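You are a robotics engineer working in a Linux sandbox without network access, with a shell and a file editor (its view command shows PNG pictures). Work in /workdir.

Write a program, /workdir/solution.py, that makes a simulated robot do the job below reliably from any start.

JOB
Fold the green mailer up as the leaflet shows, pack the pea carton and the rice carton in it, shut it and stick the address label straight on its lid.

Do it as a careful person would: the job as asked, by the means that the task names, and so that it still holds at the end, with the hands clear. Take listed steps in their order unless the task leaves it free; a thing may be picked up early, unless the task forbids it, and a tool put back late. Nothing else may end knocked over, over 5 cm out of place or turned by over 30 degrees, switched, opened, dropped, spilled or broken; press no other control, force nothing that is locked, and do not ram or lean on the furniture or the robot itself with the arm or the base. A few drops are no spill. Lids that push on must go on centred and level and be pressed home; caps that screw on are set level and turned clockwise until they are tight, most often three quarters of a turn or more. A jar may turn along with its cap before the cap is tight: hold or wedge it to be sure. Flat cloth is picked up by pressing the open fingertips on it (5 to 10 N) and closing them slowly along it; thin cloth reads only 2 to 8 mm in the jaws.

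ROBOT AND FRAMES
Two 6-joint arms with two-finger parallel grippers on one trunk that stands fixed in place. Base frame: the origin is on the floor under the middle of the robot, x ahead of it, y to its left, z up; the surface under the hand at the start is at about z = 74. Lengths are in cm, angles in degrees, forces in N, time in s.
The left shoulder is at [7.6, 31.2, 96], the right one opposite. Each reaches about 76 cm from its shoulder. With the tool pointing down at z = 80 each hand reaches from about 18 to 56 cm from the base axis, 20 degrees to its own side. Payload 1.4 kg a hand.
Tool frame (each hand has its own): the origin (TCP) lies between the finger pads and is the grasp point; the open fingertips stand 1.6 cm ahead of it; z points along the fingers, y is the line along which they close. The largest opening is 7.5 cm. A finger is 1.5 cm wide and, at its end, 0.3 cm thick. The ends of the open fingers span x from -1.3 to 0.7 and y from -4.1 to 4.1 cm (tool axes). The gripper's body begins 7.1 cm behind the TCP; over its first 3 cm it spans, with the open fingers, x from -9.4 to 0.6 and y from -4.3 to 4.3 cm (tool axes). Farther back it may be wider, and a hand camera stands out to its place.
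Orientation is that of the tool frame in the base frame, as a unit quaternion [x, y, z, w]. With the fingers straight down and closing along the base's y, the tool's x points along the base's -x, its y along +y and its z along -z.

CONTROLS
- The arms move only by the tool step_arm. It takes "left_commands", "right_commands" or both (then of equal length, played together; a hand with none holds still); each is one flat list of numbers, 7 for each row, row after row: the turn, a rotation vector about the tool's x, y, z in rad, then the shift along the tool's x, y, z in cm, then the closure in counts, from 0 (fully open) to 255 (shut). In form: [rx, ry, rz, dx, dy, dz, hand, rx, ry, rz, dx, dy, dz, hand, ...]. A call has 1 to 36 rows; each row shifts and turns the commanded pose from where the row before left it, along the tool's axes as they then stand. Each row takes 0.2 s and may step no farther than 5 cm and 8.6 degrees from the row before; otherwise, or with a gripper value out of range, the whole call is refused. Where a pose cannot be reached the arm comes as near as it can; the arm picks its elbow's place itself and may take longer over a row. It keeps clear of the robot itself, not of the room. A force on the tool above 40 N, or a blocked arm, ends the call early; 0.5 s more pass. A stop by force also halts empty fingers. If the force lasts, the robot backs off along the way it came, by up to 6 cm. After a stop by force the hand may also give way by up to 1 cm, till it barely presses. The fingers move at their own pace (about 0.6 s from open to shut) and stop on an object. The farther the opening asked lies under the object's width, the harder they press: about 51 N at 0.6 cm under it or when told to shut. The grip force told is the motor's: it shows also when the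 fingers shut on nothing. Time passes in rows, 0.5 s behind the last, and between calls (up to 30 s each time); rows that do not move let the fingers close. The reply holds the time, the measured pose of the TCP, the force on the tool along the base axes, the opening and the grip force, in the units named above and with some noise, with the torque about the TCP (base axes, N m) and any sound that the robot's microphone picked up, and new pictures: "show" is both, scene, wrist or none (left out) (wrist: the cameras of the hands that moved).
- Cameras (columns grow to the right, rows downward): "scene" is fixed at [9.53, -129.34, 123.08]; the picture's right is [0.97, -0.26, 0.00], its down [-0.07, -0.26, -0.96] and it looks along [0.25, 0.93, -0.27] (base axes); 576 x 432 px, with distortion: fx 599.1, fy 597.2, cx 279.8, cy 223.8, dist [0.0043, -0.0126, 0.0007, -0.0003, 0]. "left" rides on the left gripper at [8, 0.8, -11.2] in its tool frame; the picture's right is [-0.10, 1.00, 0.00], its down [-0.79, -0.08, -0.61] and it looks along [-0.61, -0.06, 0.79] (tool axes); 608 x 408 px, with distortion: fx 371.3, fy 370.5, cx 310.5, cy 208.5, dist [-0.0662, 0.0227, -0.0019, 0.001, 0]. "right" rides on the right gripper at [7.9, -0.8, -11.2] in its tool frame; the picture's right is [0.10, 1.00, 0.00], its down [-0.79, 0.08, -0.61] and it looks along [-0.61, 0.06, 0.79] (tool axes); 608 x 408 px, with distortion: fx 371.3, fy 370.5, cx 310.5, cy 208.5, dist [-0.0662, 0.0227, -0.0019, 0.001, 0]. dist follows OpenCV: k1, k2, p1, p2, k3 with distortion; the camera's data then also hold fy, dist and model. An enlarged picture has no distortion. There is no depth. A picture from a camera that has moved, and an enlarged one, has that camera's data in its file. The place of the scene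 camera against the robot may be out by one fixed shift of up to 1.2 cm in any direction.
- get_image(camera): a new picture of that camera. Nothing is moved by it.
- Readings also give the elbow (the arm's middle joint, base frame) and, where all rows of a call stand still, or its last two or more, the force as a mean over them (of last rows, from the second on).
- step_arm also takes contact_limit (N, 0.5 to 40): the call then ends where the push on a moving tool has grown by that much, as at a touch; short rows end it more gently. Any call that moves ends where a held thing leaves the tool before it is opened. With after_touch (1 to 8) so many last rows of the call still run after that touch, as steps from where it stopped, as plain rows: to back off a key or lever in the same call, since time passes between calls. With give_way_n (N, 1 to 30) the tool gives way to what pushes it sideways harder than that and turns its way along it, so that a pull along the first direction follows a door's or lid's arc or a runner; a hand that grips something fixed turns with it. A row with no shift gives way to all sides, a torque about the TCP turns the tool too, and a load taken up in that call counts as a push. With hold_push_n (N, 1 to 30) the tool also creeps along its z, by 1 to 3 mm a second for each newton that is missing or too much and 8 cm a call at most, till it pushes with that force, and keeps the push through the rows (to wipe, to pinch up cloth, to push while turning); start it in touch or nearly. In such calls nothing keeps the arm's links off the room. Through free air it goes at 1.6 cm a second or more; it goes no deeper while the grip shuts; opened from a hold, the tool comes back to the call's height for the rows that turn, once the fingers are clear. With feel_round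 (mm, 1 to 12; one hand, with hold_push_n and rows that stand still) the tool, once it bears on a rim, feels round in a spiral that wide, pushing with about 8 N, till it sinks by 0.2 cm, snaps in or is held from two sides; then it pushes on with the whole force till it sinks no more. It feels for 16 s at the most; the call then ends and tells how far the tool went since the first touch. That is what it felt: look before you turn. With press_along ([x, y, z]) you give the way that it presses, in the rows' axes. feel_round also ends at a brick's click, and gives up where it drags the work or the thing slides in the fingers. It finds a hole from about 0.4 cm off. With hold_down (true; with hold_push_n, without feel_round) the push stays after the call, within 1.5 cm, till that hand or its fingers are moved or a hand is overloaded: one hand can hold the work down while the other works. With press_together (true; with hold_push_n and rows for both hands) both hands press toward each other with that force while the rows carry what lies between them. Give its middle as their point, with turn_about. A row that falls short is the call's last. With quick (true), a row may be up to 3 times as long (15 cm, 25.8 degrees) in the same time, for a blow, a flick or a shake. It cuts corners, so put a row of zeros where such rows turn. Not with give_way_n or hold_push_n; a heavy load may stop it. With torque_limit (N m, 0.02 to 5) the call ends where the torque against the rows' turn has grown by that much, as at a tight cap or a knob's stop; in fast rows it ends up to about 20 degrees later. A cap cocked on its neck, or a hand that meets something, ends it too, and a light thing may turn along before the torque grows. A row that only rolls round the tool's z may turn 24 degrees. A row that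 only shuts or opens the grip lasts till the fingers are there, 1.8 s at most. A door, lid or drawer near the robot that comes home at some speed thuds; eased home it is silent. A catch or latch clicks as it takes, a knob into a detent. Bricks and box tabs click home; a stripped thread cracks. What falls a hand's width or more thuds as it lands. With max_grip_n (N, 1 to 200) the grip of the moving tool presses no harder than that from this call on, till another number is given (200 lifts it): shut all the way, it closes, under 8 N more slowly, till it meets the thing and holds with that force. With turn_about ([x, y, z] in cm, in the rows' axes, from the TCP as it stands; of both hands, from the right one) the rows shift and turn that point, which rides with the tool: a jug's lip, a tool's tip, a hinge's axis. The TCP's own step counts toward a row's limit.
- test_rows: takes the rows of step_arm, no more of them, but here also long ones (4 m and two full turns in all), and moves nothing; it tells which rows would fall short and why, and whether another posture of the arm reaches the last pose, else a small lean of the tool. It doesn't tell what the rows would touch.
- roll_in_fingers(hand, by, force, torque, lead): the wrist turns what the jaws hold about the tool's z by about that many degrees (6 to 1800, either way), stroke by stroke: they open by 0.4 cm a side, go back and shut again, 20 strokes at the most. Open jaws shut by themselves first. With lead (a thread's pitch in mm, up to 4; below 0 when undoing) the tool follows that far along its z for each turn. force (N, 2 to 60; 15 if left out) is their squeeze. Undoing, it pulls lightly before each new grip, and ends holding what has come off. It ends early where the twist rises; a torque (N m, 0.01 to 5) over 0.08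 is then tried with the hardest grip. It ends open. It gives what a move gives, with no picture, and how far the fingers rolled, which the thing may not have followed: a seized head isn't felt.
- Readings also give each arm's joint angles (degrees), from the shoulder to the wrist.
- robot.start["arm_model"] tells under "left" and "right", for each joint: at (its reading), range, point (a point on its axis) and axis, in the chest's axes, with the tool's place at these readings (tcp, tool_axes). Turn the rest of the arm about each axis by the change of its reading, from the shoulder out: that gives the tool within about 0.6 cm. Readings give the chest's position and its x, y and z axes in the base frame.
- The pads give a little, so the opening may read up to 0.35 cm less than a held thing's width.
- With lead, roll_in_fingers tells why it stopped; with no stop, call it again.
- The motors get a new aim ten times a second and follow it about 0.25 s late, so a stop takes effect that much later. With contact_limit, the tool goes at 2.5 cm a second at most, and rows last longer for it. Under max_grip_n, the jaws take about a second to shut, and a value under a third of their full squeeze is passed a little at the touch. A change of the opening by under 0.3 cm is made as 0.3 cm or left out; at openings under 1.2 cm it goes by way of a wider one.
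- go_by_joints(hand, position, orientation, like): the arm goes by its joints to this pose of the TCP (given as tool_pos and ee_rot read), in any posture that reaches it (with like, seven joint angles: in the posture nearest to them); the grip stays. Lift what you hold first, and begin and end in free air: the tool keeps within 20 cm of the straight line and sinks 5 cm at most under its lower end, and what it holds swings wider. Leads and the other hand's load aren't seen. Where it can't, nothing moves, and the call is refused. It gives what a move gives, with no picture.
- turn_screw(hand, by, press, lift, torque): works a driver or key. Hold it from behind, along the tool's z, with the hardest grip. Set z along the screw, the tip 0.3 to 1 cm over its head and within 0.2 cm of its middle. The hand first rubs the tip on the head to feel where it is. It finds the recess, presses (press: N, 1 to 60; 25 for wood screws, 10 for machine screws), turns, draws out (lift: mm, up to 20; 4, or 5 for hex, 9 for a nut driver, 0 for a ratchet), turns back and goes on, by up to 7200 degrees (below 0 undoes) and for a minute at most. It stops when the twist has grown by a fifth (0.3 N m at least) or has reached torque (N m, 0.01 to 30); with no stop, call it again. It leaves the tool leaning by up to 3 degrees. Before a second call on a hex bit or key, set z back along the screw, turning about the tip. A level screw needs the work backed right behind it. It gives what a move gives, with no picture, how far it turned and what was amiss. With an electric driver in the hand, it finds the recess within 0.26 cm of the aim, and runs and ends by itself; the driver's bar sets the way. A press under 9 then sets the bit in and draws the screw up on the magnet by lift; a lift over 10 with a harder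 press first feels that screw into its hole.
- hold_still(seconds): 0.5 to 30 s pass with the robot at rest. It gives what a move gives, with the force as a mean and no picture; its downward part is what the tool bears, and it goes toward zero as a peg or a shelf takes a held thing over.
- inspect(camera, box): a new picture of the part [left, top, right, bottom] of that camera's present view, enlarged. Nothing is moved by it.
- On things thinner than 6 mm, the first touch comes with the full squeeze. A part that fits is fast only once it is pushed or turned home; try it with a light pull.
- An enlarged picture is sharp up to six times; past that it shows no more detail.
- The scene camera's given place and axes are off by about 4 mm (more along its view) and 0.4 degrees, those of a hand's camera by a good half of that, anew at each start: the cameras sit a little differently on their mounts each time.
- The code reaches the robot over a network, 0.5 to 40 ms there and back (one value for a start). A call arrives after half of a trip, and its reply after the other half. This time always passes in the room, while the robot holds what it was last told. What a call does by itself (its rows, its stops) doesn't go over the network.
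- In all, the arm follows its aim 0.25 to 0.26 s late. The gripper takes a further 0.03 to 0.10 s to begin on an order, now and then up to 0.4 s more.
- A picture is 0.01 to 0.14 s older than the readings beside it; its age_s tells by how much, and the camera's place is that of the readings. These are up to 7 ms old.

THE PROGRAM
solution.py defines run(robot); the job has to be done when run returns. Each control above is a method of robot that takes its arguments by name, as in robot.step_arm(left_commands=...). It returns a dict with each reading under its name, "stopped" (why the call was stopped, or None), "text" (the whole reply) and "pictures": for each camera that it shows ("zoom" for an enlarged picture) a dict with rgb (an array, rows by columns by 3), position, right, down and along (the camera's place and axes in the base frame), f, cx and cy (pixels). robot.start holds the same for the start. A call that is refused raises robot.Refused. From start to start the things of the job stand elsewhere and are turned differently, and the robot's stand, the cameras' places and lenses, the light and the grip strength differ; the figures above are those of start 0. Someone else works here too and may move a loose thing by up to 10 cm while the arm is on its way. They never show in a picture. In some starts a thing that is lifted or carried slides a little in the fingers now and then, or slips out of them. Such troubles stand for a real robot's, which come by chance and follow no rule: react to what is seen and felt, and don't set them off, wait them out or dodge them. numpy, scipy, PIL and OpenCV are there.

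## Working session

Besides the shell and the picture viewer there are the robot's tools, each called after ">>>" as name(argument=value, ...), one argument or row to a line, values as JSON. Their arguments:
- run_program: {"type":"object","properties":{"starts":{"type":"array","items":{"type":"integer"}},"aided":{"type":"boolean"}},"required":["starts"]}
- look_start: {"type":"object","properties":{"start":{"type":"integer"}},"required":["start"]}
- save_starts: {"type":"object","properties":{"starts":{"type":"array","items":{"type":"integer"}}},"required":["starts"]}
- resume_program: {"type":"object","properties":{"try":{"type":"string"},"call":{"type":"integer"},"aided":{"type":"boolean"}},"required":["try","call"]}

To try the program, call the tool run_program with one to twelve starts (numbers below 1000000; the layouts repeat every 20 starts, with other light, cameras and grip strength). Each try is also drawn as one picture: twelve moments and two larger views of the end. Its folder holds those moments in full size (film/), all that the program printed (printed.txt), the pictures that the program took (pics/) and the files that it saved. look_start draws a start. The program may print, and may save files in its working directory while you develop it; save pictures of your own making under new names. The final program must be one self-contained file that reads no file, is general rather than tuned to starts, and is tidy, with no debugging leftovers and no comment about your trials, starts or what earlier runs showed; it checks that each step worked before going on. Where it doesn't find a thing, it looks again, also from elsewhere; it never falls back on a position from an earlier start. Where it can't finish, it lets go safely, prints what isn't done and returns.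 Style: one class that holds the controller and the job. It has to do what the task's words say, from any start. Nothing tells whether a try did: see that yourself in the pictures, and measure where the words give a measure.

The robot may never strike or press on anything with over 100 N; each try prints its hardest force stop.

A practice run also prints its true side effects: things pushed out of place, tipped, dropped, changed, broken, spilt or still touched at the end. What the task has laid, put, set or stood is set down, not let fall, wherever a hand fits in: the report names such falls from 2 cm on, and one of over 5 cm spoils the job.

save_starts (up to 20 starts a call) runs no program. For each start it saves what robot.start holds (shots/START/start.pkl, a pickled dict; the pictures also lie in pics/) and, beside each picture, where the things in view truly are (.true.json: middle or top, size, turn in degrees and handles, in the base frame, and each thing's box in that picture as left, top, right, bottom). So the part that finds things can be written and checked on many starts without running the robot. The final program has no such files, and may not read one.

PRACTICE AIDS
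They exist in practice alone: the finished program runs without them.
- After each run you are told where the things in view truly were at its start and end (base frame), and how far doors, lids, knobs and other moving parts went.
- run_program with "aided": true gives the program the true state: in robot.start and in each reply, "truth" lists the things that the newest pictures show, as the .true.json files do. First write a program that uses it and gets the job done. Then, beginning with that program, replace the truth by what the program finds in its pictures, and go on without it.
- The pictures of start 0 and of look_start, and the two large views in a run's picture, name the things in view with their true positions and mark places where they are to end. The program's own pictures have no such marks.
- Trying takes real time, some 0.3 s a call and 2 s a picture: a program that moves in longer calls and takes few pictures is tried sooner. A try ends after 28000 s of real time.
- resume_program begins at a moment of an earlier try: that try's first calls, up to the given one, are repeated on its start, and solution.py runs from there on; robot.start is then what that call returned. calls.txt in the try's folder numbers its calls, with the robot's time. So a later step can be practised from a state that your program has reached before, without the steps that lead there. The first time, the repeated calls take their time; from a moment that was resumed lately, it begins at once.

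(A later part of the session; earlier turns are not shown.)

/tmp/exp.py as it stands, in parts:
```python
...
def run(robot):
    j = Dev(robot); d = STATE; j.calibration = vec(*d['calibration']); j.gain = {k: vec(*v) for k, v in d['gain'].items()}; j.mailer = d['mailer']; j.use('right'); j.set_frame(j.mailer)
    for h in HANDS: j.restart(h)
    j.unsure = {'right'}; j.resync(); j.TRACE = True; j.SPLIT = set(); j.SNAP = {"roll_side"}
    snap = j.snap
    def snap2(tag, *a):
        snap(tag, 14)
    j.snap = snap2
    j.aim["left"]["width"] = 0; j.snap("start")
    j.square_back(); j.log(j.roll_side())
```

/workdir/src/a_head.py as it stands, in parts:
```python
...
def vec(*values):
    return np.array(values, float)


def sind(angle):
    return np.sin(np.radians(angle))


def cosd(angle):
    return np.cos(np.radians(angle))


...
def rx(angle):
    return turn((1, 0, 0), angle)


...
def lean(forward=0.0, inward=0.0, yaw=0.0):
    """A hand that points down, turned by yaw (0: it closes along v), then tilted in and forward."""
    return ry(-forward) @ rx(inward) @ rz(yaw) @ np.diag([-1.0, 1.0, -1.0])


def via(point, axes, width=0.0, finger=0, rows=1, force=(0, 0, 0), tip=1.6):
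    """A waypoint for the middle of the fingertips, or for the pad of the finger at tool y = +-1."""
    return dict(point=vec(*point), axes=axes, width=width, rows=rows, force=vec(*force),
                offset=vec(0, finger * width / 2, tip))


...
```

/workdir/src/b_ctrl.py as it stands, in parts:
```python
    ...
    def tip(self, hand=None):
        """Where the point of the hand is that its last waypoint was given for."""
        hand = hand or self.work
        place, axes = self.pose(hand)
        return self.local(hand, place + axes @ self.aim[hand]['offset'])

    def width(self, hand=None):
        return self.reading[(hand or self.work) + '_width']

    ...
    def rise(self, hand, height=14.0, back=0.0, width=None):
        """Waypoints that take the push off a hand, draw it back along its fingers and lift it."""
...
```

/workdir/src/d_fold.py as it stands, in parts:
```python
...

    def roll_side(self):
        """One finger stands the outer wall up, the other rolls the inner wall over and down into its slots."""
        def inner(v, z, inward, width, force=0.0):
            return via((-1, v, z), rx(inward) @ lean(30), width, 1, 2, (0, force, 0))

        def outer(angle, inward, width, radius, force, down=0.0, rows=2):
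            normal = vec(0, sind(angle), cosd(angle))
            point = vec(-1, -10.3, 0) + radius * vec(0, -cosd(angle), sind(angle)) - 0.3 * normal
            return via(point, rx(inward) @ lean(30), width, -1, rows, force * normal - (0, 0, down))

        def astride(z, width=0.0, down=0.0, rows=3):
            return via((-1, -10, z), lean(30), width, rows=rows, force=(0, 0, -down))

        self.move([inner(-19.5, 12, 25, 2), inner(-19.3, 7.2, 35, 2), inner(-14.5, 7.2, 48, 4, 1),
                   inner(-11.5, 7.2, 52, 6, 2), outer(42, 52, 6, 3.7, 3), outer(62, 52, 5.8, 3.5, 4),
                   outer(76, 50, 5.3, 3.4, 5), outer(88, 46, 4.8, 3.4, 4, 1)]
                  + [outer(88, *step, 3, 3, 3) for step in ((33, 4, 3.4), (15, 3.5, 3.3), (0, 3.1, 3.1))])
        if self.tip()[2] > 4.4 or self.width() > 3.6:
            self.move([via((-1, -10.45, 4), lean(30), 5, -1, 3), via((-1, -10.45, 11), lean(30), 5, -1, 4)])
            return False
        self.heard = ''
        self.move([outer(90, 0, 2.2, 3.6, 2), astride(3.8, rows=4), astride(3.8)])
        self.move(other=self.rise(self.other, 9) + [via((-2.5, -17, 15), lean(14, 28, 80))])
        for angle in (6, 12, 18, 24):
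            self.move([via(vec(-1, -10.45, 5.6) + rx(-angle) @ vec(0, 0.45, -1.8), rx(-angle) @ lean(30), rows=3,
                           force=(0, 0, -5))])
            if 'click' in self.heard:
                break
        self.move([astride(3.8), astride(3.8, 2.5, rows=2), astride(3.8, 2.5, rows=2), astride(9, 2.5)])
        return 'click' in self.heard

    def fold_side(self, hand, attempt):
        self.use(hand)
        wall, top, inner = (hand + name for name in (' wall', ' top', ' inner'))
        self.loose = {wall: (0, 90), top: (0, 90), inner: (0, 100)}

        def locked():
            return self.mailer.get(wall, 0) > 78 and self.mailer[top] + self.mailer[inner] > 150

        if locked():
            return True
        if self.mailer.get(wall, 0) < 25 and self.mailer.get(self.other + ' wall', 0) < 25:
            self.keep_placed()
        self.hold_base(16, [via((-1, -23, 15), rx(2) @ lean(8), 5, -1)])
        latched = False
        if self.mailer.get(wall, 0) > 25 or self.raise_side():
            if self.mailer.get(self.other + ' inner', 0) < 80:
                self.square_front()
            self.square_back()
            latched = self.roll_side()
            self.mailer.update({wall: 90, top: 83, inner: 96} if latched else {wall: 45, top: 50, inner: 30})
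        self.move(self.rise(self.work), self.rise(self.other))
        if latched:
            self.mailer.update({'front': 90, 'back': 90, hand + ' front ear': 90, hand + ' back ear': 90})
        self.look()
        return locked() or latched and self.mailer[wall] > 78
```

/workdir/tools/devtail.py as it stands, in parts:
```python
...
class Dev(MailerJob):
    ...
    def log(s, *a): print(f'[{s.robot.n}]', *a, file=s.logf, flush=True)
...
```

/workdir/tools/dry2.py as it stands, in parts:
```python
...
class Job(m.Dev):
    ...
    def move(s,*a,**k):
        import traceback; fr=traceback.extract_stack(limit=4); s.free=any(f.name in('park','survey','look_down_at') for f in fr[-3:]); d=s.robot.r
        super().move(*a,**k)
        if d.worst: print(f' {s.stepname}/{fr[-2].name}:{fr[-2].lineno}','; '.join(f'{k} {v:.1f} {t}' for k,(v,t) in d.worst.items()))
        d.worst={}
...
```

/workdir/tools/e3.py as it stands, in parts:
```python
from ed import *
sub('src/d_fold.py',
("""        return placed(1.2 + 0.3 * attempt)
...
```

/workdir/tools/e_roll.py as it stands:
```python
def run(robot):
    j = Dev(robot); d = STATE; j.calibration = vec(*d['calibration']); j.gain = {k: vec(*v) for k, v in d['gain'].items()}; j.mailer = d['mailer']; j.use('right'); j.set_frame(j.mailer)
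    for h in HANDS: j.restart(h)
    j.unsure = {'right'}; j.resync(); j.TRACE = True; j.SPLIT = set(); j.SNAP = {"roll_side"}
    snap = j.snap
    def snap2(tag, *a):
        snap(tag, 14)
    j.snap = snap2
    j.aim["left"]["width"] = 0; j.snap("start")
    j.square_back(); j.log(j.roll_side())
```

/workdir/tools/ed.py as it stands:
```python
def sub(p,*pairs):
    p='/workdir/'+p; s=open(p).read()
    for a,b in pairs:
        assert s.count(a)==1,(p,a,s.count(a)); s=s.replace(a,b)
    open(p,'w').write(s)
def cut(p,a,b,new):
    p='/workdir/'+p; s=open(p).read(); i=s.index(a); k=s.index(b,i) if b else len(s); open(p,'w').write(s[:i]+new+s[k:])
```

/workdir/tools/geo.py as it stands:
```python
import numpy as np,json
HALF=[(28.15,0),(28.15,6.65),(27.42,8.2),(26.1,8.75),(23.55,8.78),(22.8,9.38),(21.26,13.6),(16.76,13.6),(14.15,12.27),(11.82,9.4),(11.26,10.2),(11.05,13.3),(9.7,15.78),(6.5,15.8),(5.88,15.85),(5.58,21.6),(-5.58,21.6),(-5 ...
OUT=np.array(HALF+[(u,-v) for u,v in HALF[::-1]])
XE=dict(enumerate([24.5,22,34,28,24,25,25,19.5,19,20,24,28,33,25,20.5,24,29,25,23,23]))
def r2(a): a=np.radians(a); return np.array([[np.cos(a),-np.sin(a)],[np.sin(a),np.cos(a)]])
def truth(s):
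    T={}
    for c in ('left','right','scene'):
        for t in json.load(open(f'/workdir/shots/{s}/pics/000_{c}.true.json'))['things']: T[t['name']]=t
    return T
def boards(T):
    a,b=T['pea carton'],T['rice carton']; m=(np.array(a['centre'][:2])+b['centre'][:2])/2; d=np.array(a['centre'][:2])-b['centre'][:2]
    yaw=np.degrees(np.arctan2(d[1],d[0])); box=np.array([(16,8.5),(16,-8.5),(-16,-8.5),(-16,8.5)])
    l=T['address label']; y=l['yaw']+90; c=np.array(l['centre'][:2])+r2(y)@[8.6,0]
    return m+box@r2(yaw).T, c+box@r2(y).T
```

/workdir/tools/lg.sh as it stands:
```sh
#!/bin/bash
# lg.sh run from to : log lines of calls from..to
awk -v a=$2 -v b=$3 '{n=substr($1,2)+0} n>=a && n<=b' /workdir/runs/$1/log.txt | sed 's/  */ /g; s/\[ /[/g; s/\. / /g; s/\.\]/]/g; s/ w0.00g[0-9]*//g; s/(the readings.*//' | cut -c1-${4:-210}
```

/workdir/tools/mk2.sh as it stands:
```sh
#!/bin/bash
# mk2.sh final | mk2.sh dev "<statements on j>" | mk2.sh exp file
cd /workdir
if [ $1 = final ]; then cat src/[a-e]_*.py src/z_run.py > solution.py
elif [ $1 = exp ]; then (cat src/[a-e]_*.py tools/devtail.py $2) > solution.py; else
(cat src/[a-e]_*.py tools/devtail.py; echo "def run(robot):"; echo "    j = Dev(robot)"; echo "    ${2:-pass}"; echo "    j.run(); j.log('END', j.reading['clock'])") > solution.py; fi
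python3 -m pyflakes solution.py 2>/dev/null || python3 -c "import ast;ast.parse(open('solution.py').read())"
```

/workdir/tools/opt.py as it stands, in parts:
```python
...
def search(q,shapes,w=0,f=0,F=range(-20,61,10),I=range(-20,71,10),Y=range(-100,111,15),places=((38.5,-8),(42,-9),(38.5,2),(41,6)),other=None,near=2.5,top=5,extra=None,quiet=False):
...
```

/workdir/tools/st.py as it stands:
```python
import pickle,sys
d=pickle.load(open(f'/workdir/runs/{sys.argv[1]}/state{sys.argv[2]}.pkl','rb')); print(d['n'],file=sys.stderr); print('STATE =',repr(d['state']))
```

```bash
cd /workdir; python3 - <<'E'
import sys; sys.path.insert(0,'tools')
from ed import *
cut('src/d_fold.py',"    def roll_side(self):","    def fold_side(self",'''    def roll_side(self):
        """One finger stands the outer wall up, the other rolls the inner wall over and down against it."""
        def inner(v, z, inward, width, force=0.0):
            return via((-1, v, z), rx(inward) @ lean(30), width, 1, 2, (0, force, 0))

        def outer(angle, inward, width, radius, force, down=0.0, rows=2):
            normal = vec(0, sind(angle), cosd(angle))
            point = vec(-1, -10.3, 0) + radius * vec(0, -cosd(angle), sind(angle)) - 0.3 * normal
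            return via(point, rx(inward) @ lean(30), width, -1, rows, force * normal - (0, 0, down))

        self.move([inner(-19.5, 12, 25, 2), inner(-19.3, 7.2, 35, 2), inner(-14.5, 7.2, 48, 4, 1),
                   inner(-11.5, 7.2, 52, 6, 2), outer(42, 52, 6, 3.7, 3), outer(62, 52, 5.8, 3.5, 4),
                   outer(76, 50, 5.4, 3.2, 4), outer(88, 46, 5, 3.1, 4, 1)]
                  + [outer(88, *step, 3, 3, 3) for step in ((33, 4.4, 3), (16, 3.9, 3), (0, 3.2, 3))])
        if self.tip()[2] < 4.4 and self.width() < 3.7:
            self.move([outer(90, 0, 2.2, 3.4, 2)] + [via((-1, -10, 3.7), lean(30), rows=rows) for rows in (4, 3)])
        return 0.5 < self.width() < 1.6

    def lock_side(self):
        """Tilt the shut jaws on the rolled wall: that shears its inner layer down until the tabs click home."""
        def tilted(angle, width=0.0, rows=3, push=0.0):
            return via(vec(-1, -10.45, 5.6) + rx(-angle) @ vec(0, 0.45, -1.9), rx(-angle) @ lean(30), width, rows=rows,
                       force=push * vec(0, -0.6, -1))

        self.move(other=self.rise(self.other, 10) + [via((-2.5, -17, 15), lean(14, 28, 80))])
        self.heard = ''
        for angle in (26, 30, 32):
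            self.move([tilted(12, push=3), tilted(angle, rows=6, push=7), tilted(angle, push=7)])
            self.move([tilted(angle - 3, 2.5, 1, 5), tilted(angle - 10, 2.5), tilted(0, 2.5)])
            if 'click' in self.heard:
                break
            self.move([tilted(0, rows=4), tilted(0)])
        return 'click' in self.heard

''')
sub('src/d_fold.py',("            latched = self.roll_side()\n","""            latched = self.roll_side() and self.lock_side()
            self.move([via((-1, -10.6, z), lean(30), 7, rows=4) for z in (4, 10)])
"""))
E
sed -i 's/j.square_back(); j.log(j.roll_side())/j.square_back(); j.roll_side(); j.sent["left"] = j.command("left", dict(j.aim["left"], force=vec(0, 0, -16))); j.log(j.lock_side()); j.move([via((-1, -10.6, z), lean(30), 7, rows=4) for z in (4, 10)]); j.wait(10); j.snap("end"); j.log(j.angles())/' tools/e_roll.py
(python3 tools/st.py 085_start116 6_0; cat tools/e_roll.py) > /tmp/exp.py; tools/mk2.sh exp /tmp/exp.py
```

```text
156
```

>>> resume_program(
  try="085_start116",
  call=172,
  aided=true,
)

```text
start 116: the program ran to its end; ended at 403 s after 17 calls; force stops 0; side effects: none; picture: runs/091_start116/film.png
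truly, at the start (base frame, cm): green mailer middle [42.4, -5.4, 74.1], turned -112.0 degrees; pea carton middle [46.8, 26.4, 76.3], turned -91.0 degrees; green mailer inside top [42.8, -5.5, 74.3], turned -112.0 degrees; rice carton middle [57.8, 25.7, 76.3], turned -98.0 degrees; address label middle [42.6, -47.6, 82.4], turned -83.0 degrees; green mailer right wall top middle [36.4, -20.2, 74.1], turned to 0.0 degrees (shut 90.0, open 0.0); green mailer right inner wall middle [35.3, -22.9, 74.1], turned to 0.0 degrees (shut 90.0, open 0.0); green mailer right outer wall middle [37.5, -17.4, 74.1], turned to 0.0 degrees (shut 90.0, open 0.0); green mailer left front ear middle [39.2, 9.7, 74.1], turned to -0.0 degrees (shut 90.0, open 0.0); green mailer right front ear middle [29.6, -13.8, 74.1], turned to -0.0 degrees (shut 90.0, open 0.0); green mailer right back ear middle [45.7, -20.4, 74.1], turned to 0.0 degrees (shut 90.0, open 0.0); green mailer front wall middle [34.3, -2.0, 74.1], turned to 0.0 degrees (shut 90.0, open 0.0); green mailer left outer wall middle [47.4, 6.7, 74.1], turned to 0.0 degrees (shut 90.0, open 0.0); green mailer left wall top middle [48.5, 9.4, 74.1], turned to 0.0 degrees (shut 90.0, open 0.0); green mailer left inner wall middle [49.6, 12.1, 74.1], turned to 0.0 degrees (shut 90.0, open 0.0); green mailer back wall middle [50.6, -8.7, 74.1], turned to -0.0 degrees (shut 90.0, open 0.0)
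truly, at the end (base frame, cm): green mailer middle [39.5, -7.6, 74.1], turned -95.0 degrees; pea carton middle [46.8, 26.4, 76.3], turned -91.0 degrees; green mailer inside top [39.9, -7.7, 74.3], turned -95.0 degrees; address label middle [42.6, -47.6, 82.4], turned -83.0 degrees; green mailer right wall top middle [38.7, -17.6, 79.5], turned to 78.1 degrees (shut 90.0, open 0.0); green mailer right lid wing middle [45.2, -19.3, 85.6], turned to -0.5 degrees (shut 90.0, open 0.0); green mailer right inner wall middle [38.7, -17.2, 77.0], turned to 100.9 degrees (shut 90.0, open 0.0); green mailer right outer wall middle [38.7, -17.9, 76.8], turned to 89.6 degrees (shut 90.0, open 0.0); green mailer right front ear middle [35.3, -17.3, 76.6], turned to 89.6 degrees (shut 90.0, open 0.0); green mailer left lid wing middle [46.9, 2.9, 85.6], turned to 2.5 degrees (shut 90.0, open 0.0); green mailer lid middle [46.1, -8.2, 85.4], turned to -0.7 degrees (shut 90.0, open 0.0); green mailer front wall middle [33.5, -7.1, 76.8], turned to 91.4 degrees (shut 90.0, open 0.0); green mailer back wall middle [45.7, -8.1, 76.8], turned to 88.3 degrees (shut 90.0, open 0.0); green mailer tuck flap middle [46.4, -8.2, 93.7], turned to -0.0 degrees (shut 90.0, open 0.0); green mailer left front ear middle [37.0, 2.7, 76.6], turned to 87.9 degrees (shut 90.0, open 0.0); green mailer left inner wall middle [41.1, 11.2, 74.2], turned to 0.1 degrees (shut 90.0, open 0.0)
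truly, parts that move: green mailer right wall top turns from 90 (shut) to 0 (open) degrees: 0 at the start, 0 to 80.9 on the way, 78.1 at the end; green mailer right inner wall turns from 90 (shut) to 0 (open) degrees: 0 at the start, 0 to 109 on the way, 100.9 at the end; green mailer right outer wall turns from 90 (shut) to 0 (open) degrees: 0 at the start, 0 to 90.5 on the way, 89.6 at the end; green mailer left front ear turns from 90 (shut) to 0 (open) degrees: -0 at the start, -0 to 88.3 on the way, 87.9 at the end; green mailer right front ear turns from 90 (shut) to 0 (open) degrees: -0 at the start, -0 to 89.9 on the way, 89.6 at the end; green mailer right back ear turns from 90 (shut) to 0 (open) degrees: 0 at the start, 0 to 0 on the way, 0 at the end; green mailer front wall turns from 90 (shut) to 0 (open) degrees: 0 at the start, 0 to 92.2 on the way, 91.4 at the end; green mailer left outer wall turns from 90 (shut) to 0 (open) degrees: 0 at the start, 0 to 0.6 on the way, 0.6 at the end
```

```bash
cd /workdir; tools/lg.sh 091_start116 0 90 140 | sed 's/roll_side//'; tools/lg.sh 085_start112 192 204 150
```

```text
[2] >> x=40.1 y=-7.0 yaw=-6 lfe=88 lbe=91 fw=92 bw=92 ri=4 rt=28 rfe=89
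[4] square_back R[0.1 -22 15 ] d[0.1 -0 -0 ] F[-2 0 0] w5.04g0 a0 >> bw=86 rw=41
[5] STOP stopped in row 30 (right hand): the held thing left the tool; the commanded pose is now the measured one
[6] move R[-0.8 -9.1 3.2] d[0.2 1.6 0.2] F[1 -3 2] w3.04g1 a3 >> y=-6.0 ri=70 rt=71 rw=90
[6]  R[-0.8 -9.1 3.2] d[0.2 1.6 0.2] F[1 -3 2] w3.04g1 a3 
[8]  R[-1.3 -9.8 3.4] d[-0.3 0.2 -0.3] F[1 2 -4] w0.84g54 a1 >> x=39.5 y=-6.8 ri=109
[12] move L[-2.4 -16.9 15.5] d[0.1 0.1 0.5] F[6 3 0] a1 
[12] move L[-2.4 -16.9 15.5] d[0.1 0.1 0.5] F[6 3 0] a1 
[12] lock_side L[-2.4 -16.9 15.5] d[0.1 0.1 0.5] F[6 3 0] a1 
[13] lock_side R[-1 -9.4 3.2] d[-0 1.5 -0.5] F[-3 -4 9] w1.57g54 a6 heard: click, click >> x=40.3 y=-6.2 ri=100 rt=81
[14] lock_side R[-1.1 -9.8 3.7] d[-0.1 0.2 -0 ] F[1 0 -1] w2.48g0 a0 >> x=39.5 y=-7.6
[14] True
[15] run R[-1 -10.4 10 ] d[0 0.2 -0 ] F[0 0 -3] w6.96g0 a1 
[17] fw=91 bw=88 lbe=91? lfe=88 rfe=90 rw=90 rt=78 ri=101 | 39.5 -7.6 -5
[192] fold_side L[0 -5.5 12.8] d[0.2 -0.3 0.2] F[-4 -1 -2] a0 R[-0.7 -9.9 12.6] d[0.2 0 0 ] F[-1 1 -1] w2.43g0 a0 
[193] park.both L[-2.9 -18.9 19.3] d[0.1 0.1 0.3] F[5 2 0] w7.48g0 a0 R[-3 -18.9 19.3] d[0 0.1 0.3] F[-2 -1 -2] w7.51g0 a0 
[196] LOOK True err 0.27 -0.08 -0.4 rw=92 rt=86 ri=96 b=0 || true fw=88? bw=88? lbe=89 lfe=87 lG=3 rbe=90? rfe=90 rw=90 rt=80 ri=99? | 46.8 -2.0 1
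[196] DONE fold_side r fw=88? bw=88? lbe=89 lfe=87 lG=3 rbe=90? rfe=90 rw=90 rt=80 ri=99? | 46.8 -2.0 1
[196] STEP 7 fold_side l 0 t 410.7 real 843
[197] hold_base L[-0.7 -22.9 15.3] d[0.3 0.1 0.3] F[-3 0 0] w4.89g0 a1 R[-0.2 -8 14.2] d[0.3 0 0.2] F[0 0 1] a0 
[198] hold_base.press R[-0.5 -4.2 2.5] d[-0 -0 0.2] F[0 -1 3] a0 
[199] hold_base.press R[-0.9 -4.4 0.3] d[-0.4 -0.2 0 ] F[-3 -2 18] a1 
[200] raise_side L[-0.8 -17.6 0.8] d[0.2 3.9 0.8] F[-1 -1 -1] w4.89g0 a8 
[201] raise_side L[-0.8 -16 4.3] d[0.2 4.4 0.5] F[-1 -1 0] w4.89g0 a9 
[202] raise_side L[-1.3 -23.7 5 ] d[-0.3 -0.2 0 ] F[2 1 -2] w4.89g0 a0 
[203] raise_side L[-0.9 -19.1 0.5] d[0.1 2.4 0.5] F[-3 -5 0] w4.89g0 a5 >> yaw=0
[204] raise_side L[-0.8 -16.1 3.9] d[0.2 4.3 0.2] F[4 1 -1] w4.89g0 a8 >> y=-2.1
```

```bash
cd /workdir; cat > tools/lifts.py <<'E'
import re,glob,sys
for f in sorted(glob.glob('/workdir/runs/[01]*_start*/log.txt')):
    name=f.split('/')[-2]
    if int(name[:3])<int(sys.argv[1]): continue
    out={'R':[],'L':[]};prev=None
    for l in open(f).read().splitlines():
        m=re.search(r'raise_side ([RL])\[\s*(\S+)\s+(\S+)\s+(\S+?)\s*\] d\[\s*(\S+)\s+(\S+)\s+(\S+?)\s*\] F\[\s*(\S+)\s+(\S+)\s+(\S+?)\s*\] w(\S+)g(\d+)',l)
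        if not m: continue
        h=m.group(1);u,v,z,du,dv,dz,fu,fv,fz,w=map(float,m.groups()[1:11])
        if abs(v-dv+21.5)<0.12 and abs(z-dz)<0.12: out[h].append(f'({dv:.1f},{z:.1f})')
        elif abs(v-dv+20.4)<0.15 and abs(z-dz-3.7)<0.15 and out[h]: out[h][-1]+=f'{dv:.1f}'
        elif w<0.5 and abs(v-dv+17.25)<0.2: out[h].append('OK' if w>0.1 else 'miss')
    for h in out:
        if out[h]: print(name[:3],name[9:],h,*out[h])
E
python3 tools/lifts.py 69; grep -n "PANELS" -A22 src/a_head.py | head -50
```

```text
075 114 R (0.8,0.3)0.5 (0.8,0.3)0.5 OK
076 114 R (0.8,0.3)0.5 (0.8,0.2)0.5 OK
076 114 L (0.3,0.1)0.2 (0.4,-0.0)0.4 OK
077 105 R (3.5,0.6)4.1 (0.5,0.1)0.5 OK
077 105 L (0.6,0.1)0.5 (0.6,0.0)0.5 OK
077 108 R (0.3,0.2)0.2 (0.3,0.2)0.2 OK
077 108 L (0.5,0.2)0.3 (0.5,0.2)0.0 miss (0.6,0.3)0.6 OK
077 111 R (0.4,0.1)0.3 (0.4,0.1)0.4 OK
077 111 L (0.4,0.3)0.3 (0.5,0.2)0.4 miss (0.7,0.4)3.7 OK
085 105 R (3.3,0.8)4.0 (0.5,0.1)0.5 OK
085 107 R (0.5,0.0)0.3 (0.5,0.0)0.4 OK
085 107 L (0.6,0.2)0.4 (0.7,0.2)0.5 OK
085 108 R (0.4,0.2)0.2 (0.4,0.1)0.2 OK
085 109 R (0.5,0.1)0.3 (0.6,-0.0)0.3 OK
085 112 R (0.6,0.2)0.4 (0.7,0.2)0.5 OK
085 112 L (3.9,0.8)4.4 (2.4,0.5)4.3 miss (4.6,1.1)4.9 miss (2.0,0.4)2.5 miss (0.8,0.3)0.8 OK
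085 114 R (0.7,0.3)0.4 (0.7,0.4)0.5 OK
085 116 R (0.5,0.0)0.5 (0.6,0.0)0.5 OK
142:PANELS = blank()
143-CARTON_FACES = [(axes, offset, face(rectangle(-a / 2, a / 2, -b / 2, b / 2))) for axes, offset, a, b in (
144-    (np.eye(3), vec(0, 0, CARTON[2] / 2), CARTON[0], CARTON[1]),
145-    (rx(90), vec(0, CARTON[1] / 2, 0), CARTON[0], CARTON[2]),
146-    (rx(90), vec(0, -CARTON[1] / 2, 0), CARTON[0], CARTON[2]),
147-    (ry(90), vec(CARTON[0] / 2, 0, 0), CARTON[2], CARTON[1]),
148-    (ry(90), vec(-CARTON[0] / 2, 0, 0), CARTON[2], CARTON[1]))]
149-CONTENTS_FACE = face(rectangle(-5.2, 5.4, -7.8, 7.8))
150-# The label's origin is the middle of the line where its loose end bends.
151-LABEL_FACE = face(rectangle(0, 6.15, -5, 5))
152-LABEL_END = face(rectangle(-3.05, 0, -5, 5))
153-
154-# A twist about this axis of the label peels it off the feeder.
155-TWIST_AXIS = vec(0.63, 0.454, -0.63)
156-
157-# Where a hand waits: with its camera over the mailer, or out of the other hand's way.
158-PARK = via((-3, -19, 19), lean(8, 5, 80), 7.5)
159-ASIDE = via((-4, -25, 17), lean(10, 16, 75), 7.5)
160-
161-
162-class MailerJob:
163-    """The controller of both arms, the vision and the steps of the job."""
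164-
```

```bash
cd /workdir; tools/lg.sh 085_start105 141 171 165; sed -n '/def work_place/,/def drag/p' src/d_fold.py; cat tools/dry2.py | head -70
```

```text
[142] fold_ears L[0 -13.4 10.1] d[0.2 -0.1 0.1] F[-1 1 -3] a0 >> lfe=87
[143] fold_ears L[0.2 -13.5 12.9] d[0.1 -0.1 0.1] F[0 0 -2] a0 R[-0.7 -4.1 12.9] d[0.1 0.3 0.3] F[5 2 -2] a0 
[144] park.both L[-3 -19 19] d[0 -0 0] F[5 2 1] w7.49g0 a0 R[-2.8 -19.1 19.2] d[0.2 -0.1 0.2] F[1 1 -1] w7.49g0 a0 
[147] LOOK True err 0.21 0.04 -0.1 lfe=82 lbe=93 bw=82 fw=90 b=0 || true fw=88? bw=81? lbe=86 lfe=87 lG=3 rbe=88 rfe=89 | 41.1 0.1 0
[147] DONE fold_ears l fw=88? bw=81? lbe=86 lfe=87 lG=3 rbe=88 rfe=89 | 41.1 0.1 0
[147] STEP 6 fold_side r 0 t 305.6 real 622
[148] hold_base L[-0.4 -8 14 ] d[0.1 -0 -0 ] F[-7 -4 -1] a0 R[-0.6 -23.1 15.1] d[0.4 -0.1 0.1] F[1 1 1] w4.90g0 a1 
[149] hold_base.press L[-0.4 -4.2 2.2] d[0.1 -0 -0.1] F[-1 -1 2] a0 
[150] hold_base.press L[-0.7 -4.5 0.5] d[-0.2 -0.3 0.2] F[-1 -1 20] a1 
[151] raise_side R[-0.1 -18.2 0.8] d[0.9 3.3 0.8] F[-3 0 1] w4.90g0 a7 
[152] raise_side R[-0.5 -16.4 4.2] d[0.5 4 0.5] F[3 1 -2] w4.90g0 a9 
[153] raise_side R[-1.1 -23.5 4.8] d[-0.1 -0 -0.2] F[1 0 -1] w4.90g0 a0 
[154] raise_side R[-0.9 -21 0.1] d[0.1 0.5 0.1] F[-5 -7 1] w4.96g2 a1 
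[155] raise_side R[-0.8 -20 4 ] d[0.2 0.5 0.2] F[5 -6 1] w4.96g3 a1 >> ri=14 rt=14 rw=6
[156] raise_side R[0.1 -20 3.1] d[1.1 -1.1 1.8] F[-12 -9 26] w4.83g0 a3 >> ri=5 rt=36 rw=0
[157] STOP stopped in row 2 (right hand): the force on the tool passed its limit at 40 N 
[158] move L[-0.7 -4.5 0.5] d[-0.2 -0.3 0.2] F[-2 0 21] a1 
[159] move R[-0.6 -17.4 3.1] d[0.4 -0.1 0.4] F[2 -2 -1] w0.19g53 a1 >> ri=10 rt=49
[159] raise_side R[-0.6 -17.4 3.1] d[0.4 -0.1 0.4] F[2 -2 -1] w0.19g53 a1 
[160] raise_side R[-0.6 -10.5 8.8] d[0.4 -0.4 0.3] F[-2 -6 1] w0.19g54 a1 >> ri=1 rt=26 rw=75
[162] raise_side R[-0.8 -15 12.9] d[0.2 -0.1 0.2] F[0 1 -4] w4.03g0 a0 >> rt=34 rw=39
[165] square_walls R[-0.2 -22.1 14.9] d[-0.2 -0.1 -0.1] F[-2 0 -3] w4.99g0 a1 >> bw=89
[166] STOP stopped in row 13 (right hand): the force on the tool passed its limit at 40 N 
[167] move L[-0.5 -4.4 0.5] d[-0 -0.2 0.2] F[0 0 15] a1 >> x=41.4 ri=6 rt=39 rw=44
[168] STOP stopped in row 5 (right hand): the force on the tool passed its limit at 40 N 
[169] move L[-0.3 -4.5 0.5] d[0.2 -0.3 0.2] F[-3 0 13] a1 >> rw=48
[170] move R[1.9 -8.8 5.8] d[2.9 1.9 3.8] F[-9 -8 24] w3.46g4 a8 >> y=0.3 ri=20 rt=70 rw=90 addr[42.8, -27.7, 82.4]-101.0/0
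[170] move R[1.9 -8.8 5.8] d[2.9 1.9 3.8] F[-9 -8 24] w3.46g4 a8 
[170] roll_side R[1.9 -8.8 5.8] d[2.9 1.9 3.8] F[-9 -8 24] w3.46g4 a8 
[171] roll_side R[-0.9 -10.7 10.6] d[0.1 -0.3 -0.4] F[0 -2 -4] w5.06g0 a1 >> ri=6 rt=42 rw=61
    def work_place(self):
        """Where the blank has to lie: in reach, between the two boards, with room for a finger in front."""
        pea, rice, label = (self.found[kind] for kind in ('pea', 'rice', 'label'))

        def half_width(yaw):
            return (BOARD[0] * abs(sind(yaw)) + BOARD[1] * abs(cosd(yaw))) / 2

        row = np.degrees(np.arctan2(pea['y'] - rice['y'], pea['x'] - rice['x']))
        left = (pea['y'] + rice['y']) / 2 - half_width(row) - 24
        right = label['y'] + 10.15 * sind(label['yaw']) + half_width(label['yaw']) + 24
        y = np.clip(0, right, left) if right < left else (right + left) / 2
        return max(38.5, self.edge + (14.7 if self.edge < 28.6 else 9)), y

    def drag(self, x, y, push=13.0):
"""dry2.py layout [first last]: offline run of src/ with a kinematic robot and crude pictures"""
import sys,pickle,glob,types,os,time; sys.path.insert(0,'/workdir/tools')
import numpy as np, cv2
from body import *
from geo import truth,XE
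from scipy.spatial import cKDTree
from blank import clouds
m=types.ModuleType('sol'); exec(''.join(open(f).read() for f in sorted(glob.glob('/workdir/src/[a-e]_*.py')))+open('/workdir/tools/devtail.py').read(),m.__dict__)
OLD={'front':'fw','back':'bw','lid':'lid','flap':'tf',**{f'{s} {a}':s[0]+b for s in ('left','right') for a,b in (('front ear','fe'),('back ear','be'),('wall','ow'),('top','wt'),('inner','iw'),('wing','lw'))}}
class Dry:
    class Refused(Exception): pass
    def __init__(s,k):
        s.start=pickle.load(open(f'/workdir/shots/{k}/start.pkl','rb')); s.start.pop('truth',0); T=truth(k); s.xe=XE[k]; s.worst={}; s.t=0
        f=lambda t,d:dict(x=t['centre'][0],y=t['centre'][1],z=t['centre'][2]-74,yaw=t['yaw']+d)
        s.box=dict(f(T['green mailer'],90),z=0.15); s.th={'pea':f(T['pea carton'],0),'rice':f(T['rice carton'],0),'label':f(T['address label'],90)}; l=s.th['label']; l['x']-=1.55*m.cosd(l['yaw']); l['y']-=1.55*m.sind(l['yaw'])
        s.A={h:Arm(s.start,h) for h in ('left','right')}; s.q={h:a.q0 for h,a in s.A.items()}; s.w={h:7.5 for h in s.A}; s.held=None
        s.c={h:(np.array(s.start[h+'_tool_pos']),Rot.from_quat(s.start[h+'_ee_rot']).as_matrix()) for h in s.A}; s.c0=dict(s.c); s.real=dict(s.c); s.rq=dict(s.q)
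        s.fing={h:cv2.morphologyEx((s.start['pictures'][h]['rgb'].astype(int)@[1,0,-1]<22).astype('u1')&(s.start['pictures'][h]['rgb'].astype(int)@[-1,1,0]<9)&(s.start['pictures'][h]['rgb'].max(-1)<115)&(np.arange(408)[:,None]>150),cv2.MORPH_OPEN,np.ones((5,5),'u1'))>0 for h in s.A}
    def reply(s):
        r=dict(s.start,text='heard: click',stopped=None,clock=s.t)
        for h in s.A:
            c=s.real[h]; r[h+'_tool_pos']=c[0]; r[h+'_ee_rot']=Rot.from_matrix(c[1]).as_quat(); r[h+'_grasp_force']=0; r[h+'_width']=5.4 if s.held and s.held[0]!='label' and h=='left' else max(s.w[h],0.26); r[h+'_joint angles']=np.insert(np.degrees(s.rq[h]),2,0)
        return r
    def render(s,p,h=None):
        j=s.job; K=np.array([[p['f'],0,p['cx']],[0,p['f'],p['cy']],[0,0,1]]); H,W=p['rgb'].shape[:2]; v=dict(lens=K,place=np.array(p['position']),pivot=np.array(p['position']),axes=np.array([p['right'],p['down'],p['along']]).T,light=np.zeros((H,W)))
        im=np.zeros((H,W,3),'u1')+np.array([150,140,125],'u1'); im[j.silhouette(v,[(np.eye(3),np.array([x,y,74]),m.face(m.rectangle(0,10,0,10))) for x in s.xe+np.arange(0,70,10) for y in range(-70,70,10) if ([x,y,74]-v['place'])@v['axes'][:,2]>12])>0]=(160,128,95)
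        b=s.box if j.stepname=='survey' or j.stepname=='place_blank' and j.mailer['x']!=j.work_place()[0] and not getattr(s,'dragged',0) else j.mailer
        if b is j.mailer: s.dragged=1; s.box.update(getattr(s,'pos',None) or {k:b[k] for k in ('x','y','yaw')}); s.pos={k:s.box[k] for k in ('x','y','yaw')}
        im[j.silhouette(v,j.faces('mailer',dict(b,**getattr(s,'pos',{}))))>0]=(79,117,89)
        for k,c in (('pea',(205,195,170)),('rice',(200,165,60)),('label',(230,230,230))): im[j.silhouette(v,j.faces(k,s.th[k]))>0]=c
        if h and s.w[h]>7: im[s.fing[h]]=60
        return dict({k:x for k,x in p.items() if k not in('dist','fy')},rgb=im)
    def get_image(s,camera):
        p=dict(s.start['pictures'][camera])
        if camera!='scene':
            (p0,R0),(p1,R1)=s.c0[camera],s.real[camera]; Q=R1@R0.T; p.update(position=p1+Q@(p['position']-p0),**{k:Q@p[k] for k in ('right','down','along')})
        return dict(pictures={camera:s.render(p,camera if camera!='scene' else None)})
    def inspect(s,camera,box):
        p=dict(s.start['pictures']['scene']); k=576/(box[2]-box[0]); p.update(f=p['f']*k,cx=(p['cx']-box[0])*k,cy=(p['cy']-box[1])*k); return dict(pictures={'zoom':s.render(p)})
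    def test_rows(s,**k): return dict(text='')
    def hold_still(s,seconds): s.t+=seconds; return s.reply()
    def go_by_joints(s,hand,position,orientation,like): s.c[hand]=(np.array(position),Rot.from_quat(orientation).as_matrix()); s.t+=1; return s.reply()
    def note(s,key,v,lim,txt):
        if v<lim and v<s.worst.get(key,(1e9,))[0]: s.worst[key]=(v,txt)
    def step_arm(s,left_commands=None,right_commands=None,**k):
        rows={h:np.reshape(v,(-1,7)) for h,v in (('left',left_commands),('right',right_commands)) if v}; n=len(next(iter(rows.values()))); s.t+=0.2*n+0.5; j=s.job
        for i in range(n):
            for h,v in rows.items():
                assert np.linalg.norm(v[i,3:6])<=5 and np.linalg.norm(v[i,:3])<=0.15 and 0<=v[i,6]<=255
                p,R=s.c[h]; s.c[h]=(p+R@v[i,3:6],R@Rot.from_rotvec(v[i,:3]).as_matrix()); s.w[h]=7.5*(1-v[i,6]/255); q=s.q[h]
                s.q[h],e,mm=s.A[h].ik(*s.c[h],q); s.note(h+' ik',-e,-0.15,f'r{i}'); s.note(h+' joint',mm.min(),1.2,f'j{mm.argmin()+1} r{i}'); d=np.degrees(abs(s.q[h]-q)); s.note(h+' speed',-d.max(),-17,f'j{d.argmax()+1} r{i}')
            if i%2 and i<n-1: continue
            S={h:spheres(s.A[h],s.q[h],s.w[h],h) for h in s.A}
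            g=gap(*[{k:v for k,v in S[h].items() if k in('wrist','m5','m4','fore')} for h in S]); s.note('arms',g[0],3,g[1]+f' r{i}')
            for h in rows: g=boxgap(S[h],np.array([5,0,82.5]),np.eye(3),np.array([12,45,2.5]),('upper','fore')); s.note(h+' platform',g[0],1.2,g[1]+f' r{i}')
        for h in rows: s.rq[h]=j.joints[h]-j.zeros(h); s.real[h]=j.forward(h,s.rq[h])[:2]
        if s.held and s.w[s.held[1]]>0.5: s.held=None
        for k,t in s.th.items():
            h='right' if k=='label' else 'left'; p,R=s.real[h]; o=np.array([t['x'],t['y'],74+t['z']]); Q=m.rz(t['yaw'])@m.ry(t.get('pitch',0))@m.rx(t.get('roll',0))
            if s.held and s.held[0]==k:
                o=p+R@s.held[2]; t['yaw'],t['pitch'],t['roll']=Rot.from_matrix(R@s.held[3]).as_euler('ZYX',degrees=True); t.update(x=o[0],y=o[1],z=o[2]-74)
            elif not s.held and h in rows and s.w[h]<0.1 and np.linalg.norm(p-o)<5 and j.stepname in('pack '+k[0],'stick_label'*(k=='label')): s.held=(k,h,R.T@(o-p),R.T@Q)
        return s.reply()
class Job(m.Dev):
    k=0
    def command(s,hand,goal):
        r=super().command(hand,goal); d=s.robot.r; d.gw[hand]=goal['width']; s.k+=1; p,R=s.forward(hand,s.joints[hand])[:2]
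        d.note(hand+' short',-np.linalg.norm(p+s.shift(hand)-goal['place']),-0.5,'cm'); d.note(hand+' turn',-np.degrees(np.linalg.norm(m.rotvec(R@goal['axes'].T))),-3,'deg')
        if s.k%3==0:
            S={h:spheres(d.A[h],s.joints[h],d.gw[h],h) for h in d.A}; g=gap(*S.values()); d.note('touch',g[0],1.5,g[1])
```

```bash
cd /workdir; python3 - <<'E'
import cv2,glob,json,numpy as np
print(json.load(open(glob.glob('shots/5/pics/*scene.true.json')[0]+'' if glob.glob('shots/5/pics/*scene.true.json') else glob.glob('shots/5/*scene*.true.json')[0]))[0].keys() if 0 else '')
f=sorted(glob.glob('runs/085_start105/pics/*scene.png'))
print(len(f),f[150:160])
E
sed -n '70,100p' tools/dry2.py; sed -n '/def spheres/,/def gap/p' tools/body.py
```

```text
143 []
            S={h:spheres(d.A[h],s.joints[h],d.gw[h],h) for h in d.A}; g=gap(*S.values()); d.note('touch',g[0],1.5,g[1])
            ang={OLD[k]:v for k,v in s.mailer.items() if k in OLD}; key=str({k:round(v) for k,v in ang.items()})
            if key!=getattr(s,'key',0): s.key=key; Cl=clouds(ang); s.names=sum([[n]*len(v) for n,v in Cl.items()],[]); s.tree=cKDTree(np.vstack(list(Cl.values())))
            for part,sp in S[hand].items():
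                if part=='finger' and not s.free: continue
                dd,i=s.tree.query((sp[:,:3]-[s.mailer['x'],s.mailer['y'],74])@m.rz(s.mailer['yaw'])); dd=dd-sp[:,3]-0.15; jj=dd.argmin()
                if s.free or CLOUD: d.note(hand[0].upper()+':'+s.names[i[jj]],dd[jj],0.7,part)
                d.note(hand[0].upper()+':table',(sp[:,2]-sp[:,3]).min()-74,0.7,part)
                l=d.th['label']; g=boxgap({part:sp},np.array([l['x'],l['y'],78.6])+m.rz(l['yaw'])@[5.25,0,0],m.rz(l['yaw']),np.array([6,6,3.8]))
                if l['z']>8 and not d.held: d.note('feeder',g[0],0.7,part)
        return r
    free=False
    def move(s,*a,**k):
        import traceback; fr=traceback.extract_stack(limit=4); s.free=any(f.name in('park','survey','look_down_at') for f in fr[-3:]); d=s.robot.r
        super().move(*a,**k)
        if d.worst: print(f' {s.stepname}/{fr[-2].name}:{fr[-2].lineno}','; '.join(f'{k} {v:.1f} {t}' for k,(v,t) in d.worst.items()))
        d.worst={}
CLOUD=os.environ.get('CLOUD')
os.makedirs(f'/tmp/dry{sys.argv[1]}',exist_ok=True); os.chdir(f'/tmp/dry{sys.argv[1]}')
d=Dry(int(sys.argv[1])); d.gw=dict(d.w); j=Job(d); d.job=j
for c in ('left','right','scene'): d.start['pictures'][c]=d.get_image(c)['pictures'][c]
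if len(sys.argv)>2: j.LAST=int(sys.argv[2])
j.run(); print('t',round(d.t),'at',j.mailer['x'].round(1),j.mailer['y'].round(1))
def spheres(a,q,w,h):
    """name -> (n,4) spheres in base frame"""
    p,R,P,A=a.fk(q); o={}
    def tool(n,L): L=np.array(L,float); o[n]=np.c_[L[:,:3]@R.T+p,L[:,3]]
    f=[]
    for s in (1,-1):
        y=lambda t:s*(w/2+t)
        f+=line((0.3,y(.15),1.3),(-0.4,y(1),-5.5),0,6)+line((-0.4,y(.15),1.3),(-8.4,y(1),-5.5),0,8)+line((0,y(.15),1.3),(-4.4,y(1),-5.5),0,6)
    f=np.array(f); f[:,3]=0.3+(1.3-f[:,2])/6.8*0.7; tool('finger',f)
    tool('body',[(x,y,-7.5,1.5) for x in np.linspace(-8.2,-0.6,5) for y in np.linspace(-3.2,3.2,4)]+[(-8,0,-10,1.4)])
    tool('wrist',line((-4.4,0,-10),(-4.4,0,-17),2.9,5))
    cy=0.8 if h=='left' else -0.8
    tool('cam',[(8,cy,-11.2,1.7)]+line((-1,0,-11.5),(7,cy,-11.3),0.6,6))
    c=P[4]+A[4]*3.95; up=(P[3]-c); up-=A[3]*(up@A[3]); up/=np.linalg.norm(up)
    o['m5']=np.array(line(c-A[4]*4,c-A[4]*6.3,3.2,3)+line(c-A[4]*4+up*2,c-A[4]*6+up*2,2.4,2)+line(c+up*3.5,c+up*3.5+A[4]*2,2.2,2))
    o['m4']=np.array(line(P[3]-A[3]*1.2,P[3]+A[3]*1.2,3.5,3))
    d=P[3]-P[2]; d/=np.linalg.norm(d); n=np.cross(A[3],d); n*=np.sign(n[2])
    o['fore']=np.array(line(P[3]-d*4,P[2]+n*4,3.5,9)); o['upper']=np.array(line(P[1],P[2],3.7,8))
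    return o
def gap(o1,o2):
```

```bash
cd /workdir; ls runs/085_start105/pics | sed -n '1,400p' | grep scene.png | sed -n '95,112p' | tr '\n' ' '; python3 - <<'E'
import cv2,glob,numpy as np
f=sorted(glob.glob('/workdir/runs/085_start105/pics/*scene.png'))
print([x[-14:] for x in f[-45:-25]])
E
```

```text
157_scene.png 158_scene.png 159_scene.png 160_scene.png 161_scene.png 162_scene.png 163_scene.png 165_scene.png 166_scene.png 167_scene.png 168_scene.png 169_scene.png 170_scene.png 171_scene.png 172_scene.png 173_scene.png 174_scene.png 175_scene.png ['/161_scene.png', '/162_scene.png', '/163_scene.png', '/165_scene.png', '/166_scene.png', '/167_scene.png', '/168_scene.png', '/169_scene.png', '/170_scene.png', '/171_scene.png', '/172_scene.png', '/173_scene.png', '/174_scene.png', '/175_scene.png', '/182_scene.png', '/183_scene.png', '/184_scene.png', '/185_scene.png', '/186_scene.png', '/187_scene.png']
```

```bash
cd /workdir; python3 - <<'E'
import cv2,glob,numpy as np
ims=[cv2.resize(cv2.imread(f'/workdir/runs/085_start105/pics/{n}_scene.png')[150:400,200:500],None,fx=2,fy=2,interpolation=cv2.INTER_CUBIC) for n in (155,156,170)]
cv2.imwrite('/tmp/a.jpg',np.hstack(ims))
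E
```

```text
(no output)
```

View /tmp/a.jpg

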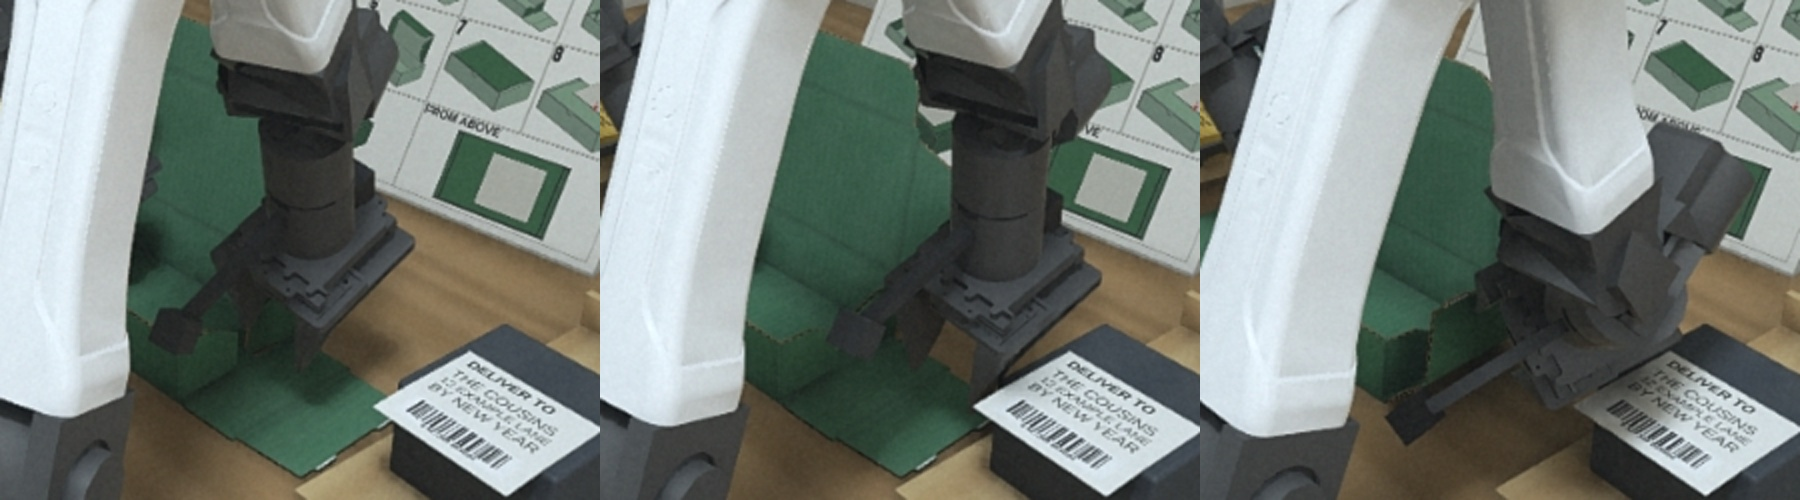

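```bash
cd /workdir; grep -n "STEP\|DONE\|FAILED" runs/085_start102/log.txt | sed -n '9,30p' | cut -c1-150; n=$(grep "STEP 5" runs/085_start102/log.txt | head -1 | tr -d '[]' | cut -d' ' -f1); tools/lg.sh 085_start102 $((n-16)) $((n+16)) 170
```

```text
91:[108] STEP 3 fold_back 0 t 155.7 real 329
123:[144] DONE fold_back fw=93? bw=145? lbe=-30? lfe=-40 lG=3 rbe=-38? rfe=-40 | 44.6 -11.5 -4
124:[144] STEP 4 fold_ears r 0 t 229.3 real 493
134:[158] DONE fold_ears r fw=89? bw=84? lbe=-30? lfe=-40 lG=3 rbe=87 rfe=91 | 44.8 -11.5 -3
135:[158] STEP 5 fold_ears l 0 t 280.8 real 581
145:[172] FAILED fold_ears l fw=89? bw=89? lbe=10? lfe=91 lG=3 rbe=87 rfe=91 | 45.2 -11.8 -5
146:[172] STEP 5 fold_ears l 1 t 331.8 real 661
156:[186] FAILED fold_ears l fw=88? bw=90? lbe=14 lfe=91 lG=3 rbe=86 rfe=91 | 45.3 -11.9 -5
157:[186] STEP 5 fold_ears l 2 t 382.4 real 743
167:[200] FAILED fold_ears l fw=89? bw=88? lbe=14 lfe=92 lG=3 rbe=86 rfe=91 | 45.3 -12.0 -6
[144] LOOK True err 0.04 -0.13 0.1 bw=93 fw=93 lbe=-31 rbe=-30 lG=3 b=0 || true fw=93? bw=145? lbe=-30? lfe=-40 lG=3 rbe=-38? rfe=-40 | 44.6 -11.5 -4
[144] DONE fold_back fw=93? bw=145? lbe=-30? lfe=-40 lG=3 rbe=-38? rfe=-40 | 44.6 -11.5 -4
[144] STEP 4 fold_ears r 0 t 229.3 real 493
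[145] hold_base L[-0.4 -7.9 14.3] d[0.1 0.1 0.3] F[-5 -2 -1] a0 R[7.3 -24.5 11.3] d[1.3 -0.5 -0.7] F[-10 5 -2] a5 >> rbe=-30 bw=93
[146] hold_base.press L[-0.6 -4.1 2.3] d[-0.1 0.1 -0 ] F[-5 -3 2] a0 
[147] hold_base.press L[-0.7 -4.1 0.6] d[-0.2 0.1 0.3] F[-5 -5 15] a1 
[148] fold_ears R[3.9 -6.4 1.9] d[0.5 0.1 0.3] F[-2 -2 0] a1 >> rbe=146 bw=85
[151] fold_ears R[-3.7 -6.5 1.6] d[-0.3 0.1 0 ] F[-3 -1 1] a1 >> rfe=153 fw=90 rbe=87
[153] fold_ears R[0 -13.2 10.1] d[0.2 0 0.1] F[3 -1 -1] a0 >> rfe=91
[154] fold_ears L[-0.5 -4.1 12.7] d[0.1 0.2 0.1] F[1 -1 -3] a0 R[0.2 -13.2 12.8] d[0.1 -0 0.1] F[1 0 -2] a0 
[155] park.both L[-2.7 -18.8 19.2] d[0.3 0.2 0.2] F[-3 -2 -1] w7.49g0 a1 R[-2.9 -19 19.1] d[0.1 0 0.1] F[-1 0 -1] w7.49g0 a0 
[158] LOOK True err 0.13 -0.04 -0.1 rfe=82 rbe=90 bw=85 fw=89 b=0 || true fw=89? bw=84? lbe=-30? lfe=-40 lG=3 rbe=87 rfe=91 | 44.8 -11.5 -3
[158] DONE fold_ears r fw=89? bw=84? lbe=-30? lfe=-40 lG=3 rbe=87 rfe=91 | 44.8 -11.5 -3
[158] STEP 5 fold_ears l 0 t 280.8 real 581
[159] hold_base L[5.9 -24.1 11.8] d[-0.1 -0.1 -0.2] F[1 0 2] a1 R[-0.4 -8 14.2] d[0.1 0 0.2] F[-3 -1 0] a0 
[160] hold_base.press R[-0.5 -4.1 2.5] d[-0 0.1 0.2] F[0 0 2] a0 
[161] hold_base.press R[-1 -4 0.1] d[-0.5 0.2 -0.2] F[-2 -1 17] a1 
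[162] fold_ears L[3.8 -6.4 2.2] d[0.5 0.2 0.6] F[-4 -2 2] a2 >> x=45.1 y=-11.8 bw=89 lbe=10
[165] fold_ears L[-3.7 -6.2 1.6] d[-0.3 0.3 0 ] F[-1 -1 1] a1 >> lfe=153
[167] fold_ears L[0 -13 10.1] d[0.1 0.2 0.1] F[-1 1 -4] a0 >> lfe=91
[168] fold_ears L[0.2 -13 12.7] d[0.2 0 -0.1] F[-1 0 -2] a0 R[-0.9 -4.1 12.9] d[-0 0.1 0.3] F[-4 -2 -2] a0 
[169] park.both L[-3 -18.9 18.9] d[0 0.1 -0.1] F[-1 -1 -1] w7.49g0 a0 R[-3 -18.9 19 ] d[-0 0.1 0 ] F[1 0 -2] w7.49g0 a0 
[172] LOOK True err 0.12 -0.16 -0.1 lfe=86 lbe=10 bw=89 fw=90 b=0 || true fw=89? bw=89? lbe=10? lfe=91 lG=3 rbe=87 rfe=91 | 45.2 -11.8 -5
[172] FAILED fold_ears l fw=89? bw=89? lbe=10? lfe=91 lG=3 rbe=87 rfe=91 | 45.2 -11.8 -5
[172] STEP 5 fold_ears l 1 t 331.8 real 661
[173] hold_base L[5.9 -23.8 11.1] d[-0.1 0.2 -0.9] F[9 0 -2] a4 R[-0.3 -7.9 14.1] d[0.2 0.1 0.1] F[-4 -2 0] a0 
[174] hold_base.press R[-0.4 -4.1 2.1] d[0.1 0.1 -0.2] F[1 0 1] a0 
```

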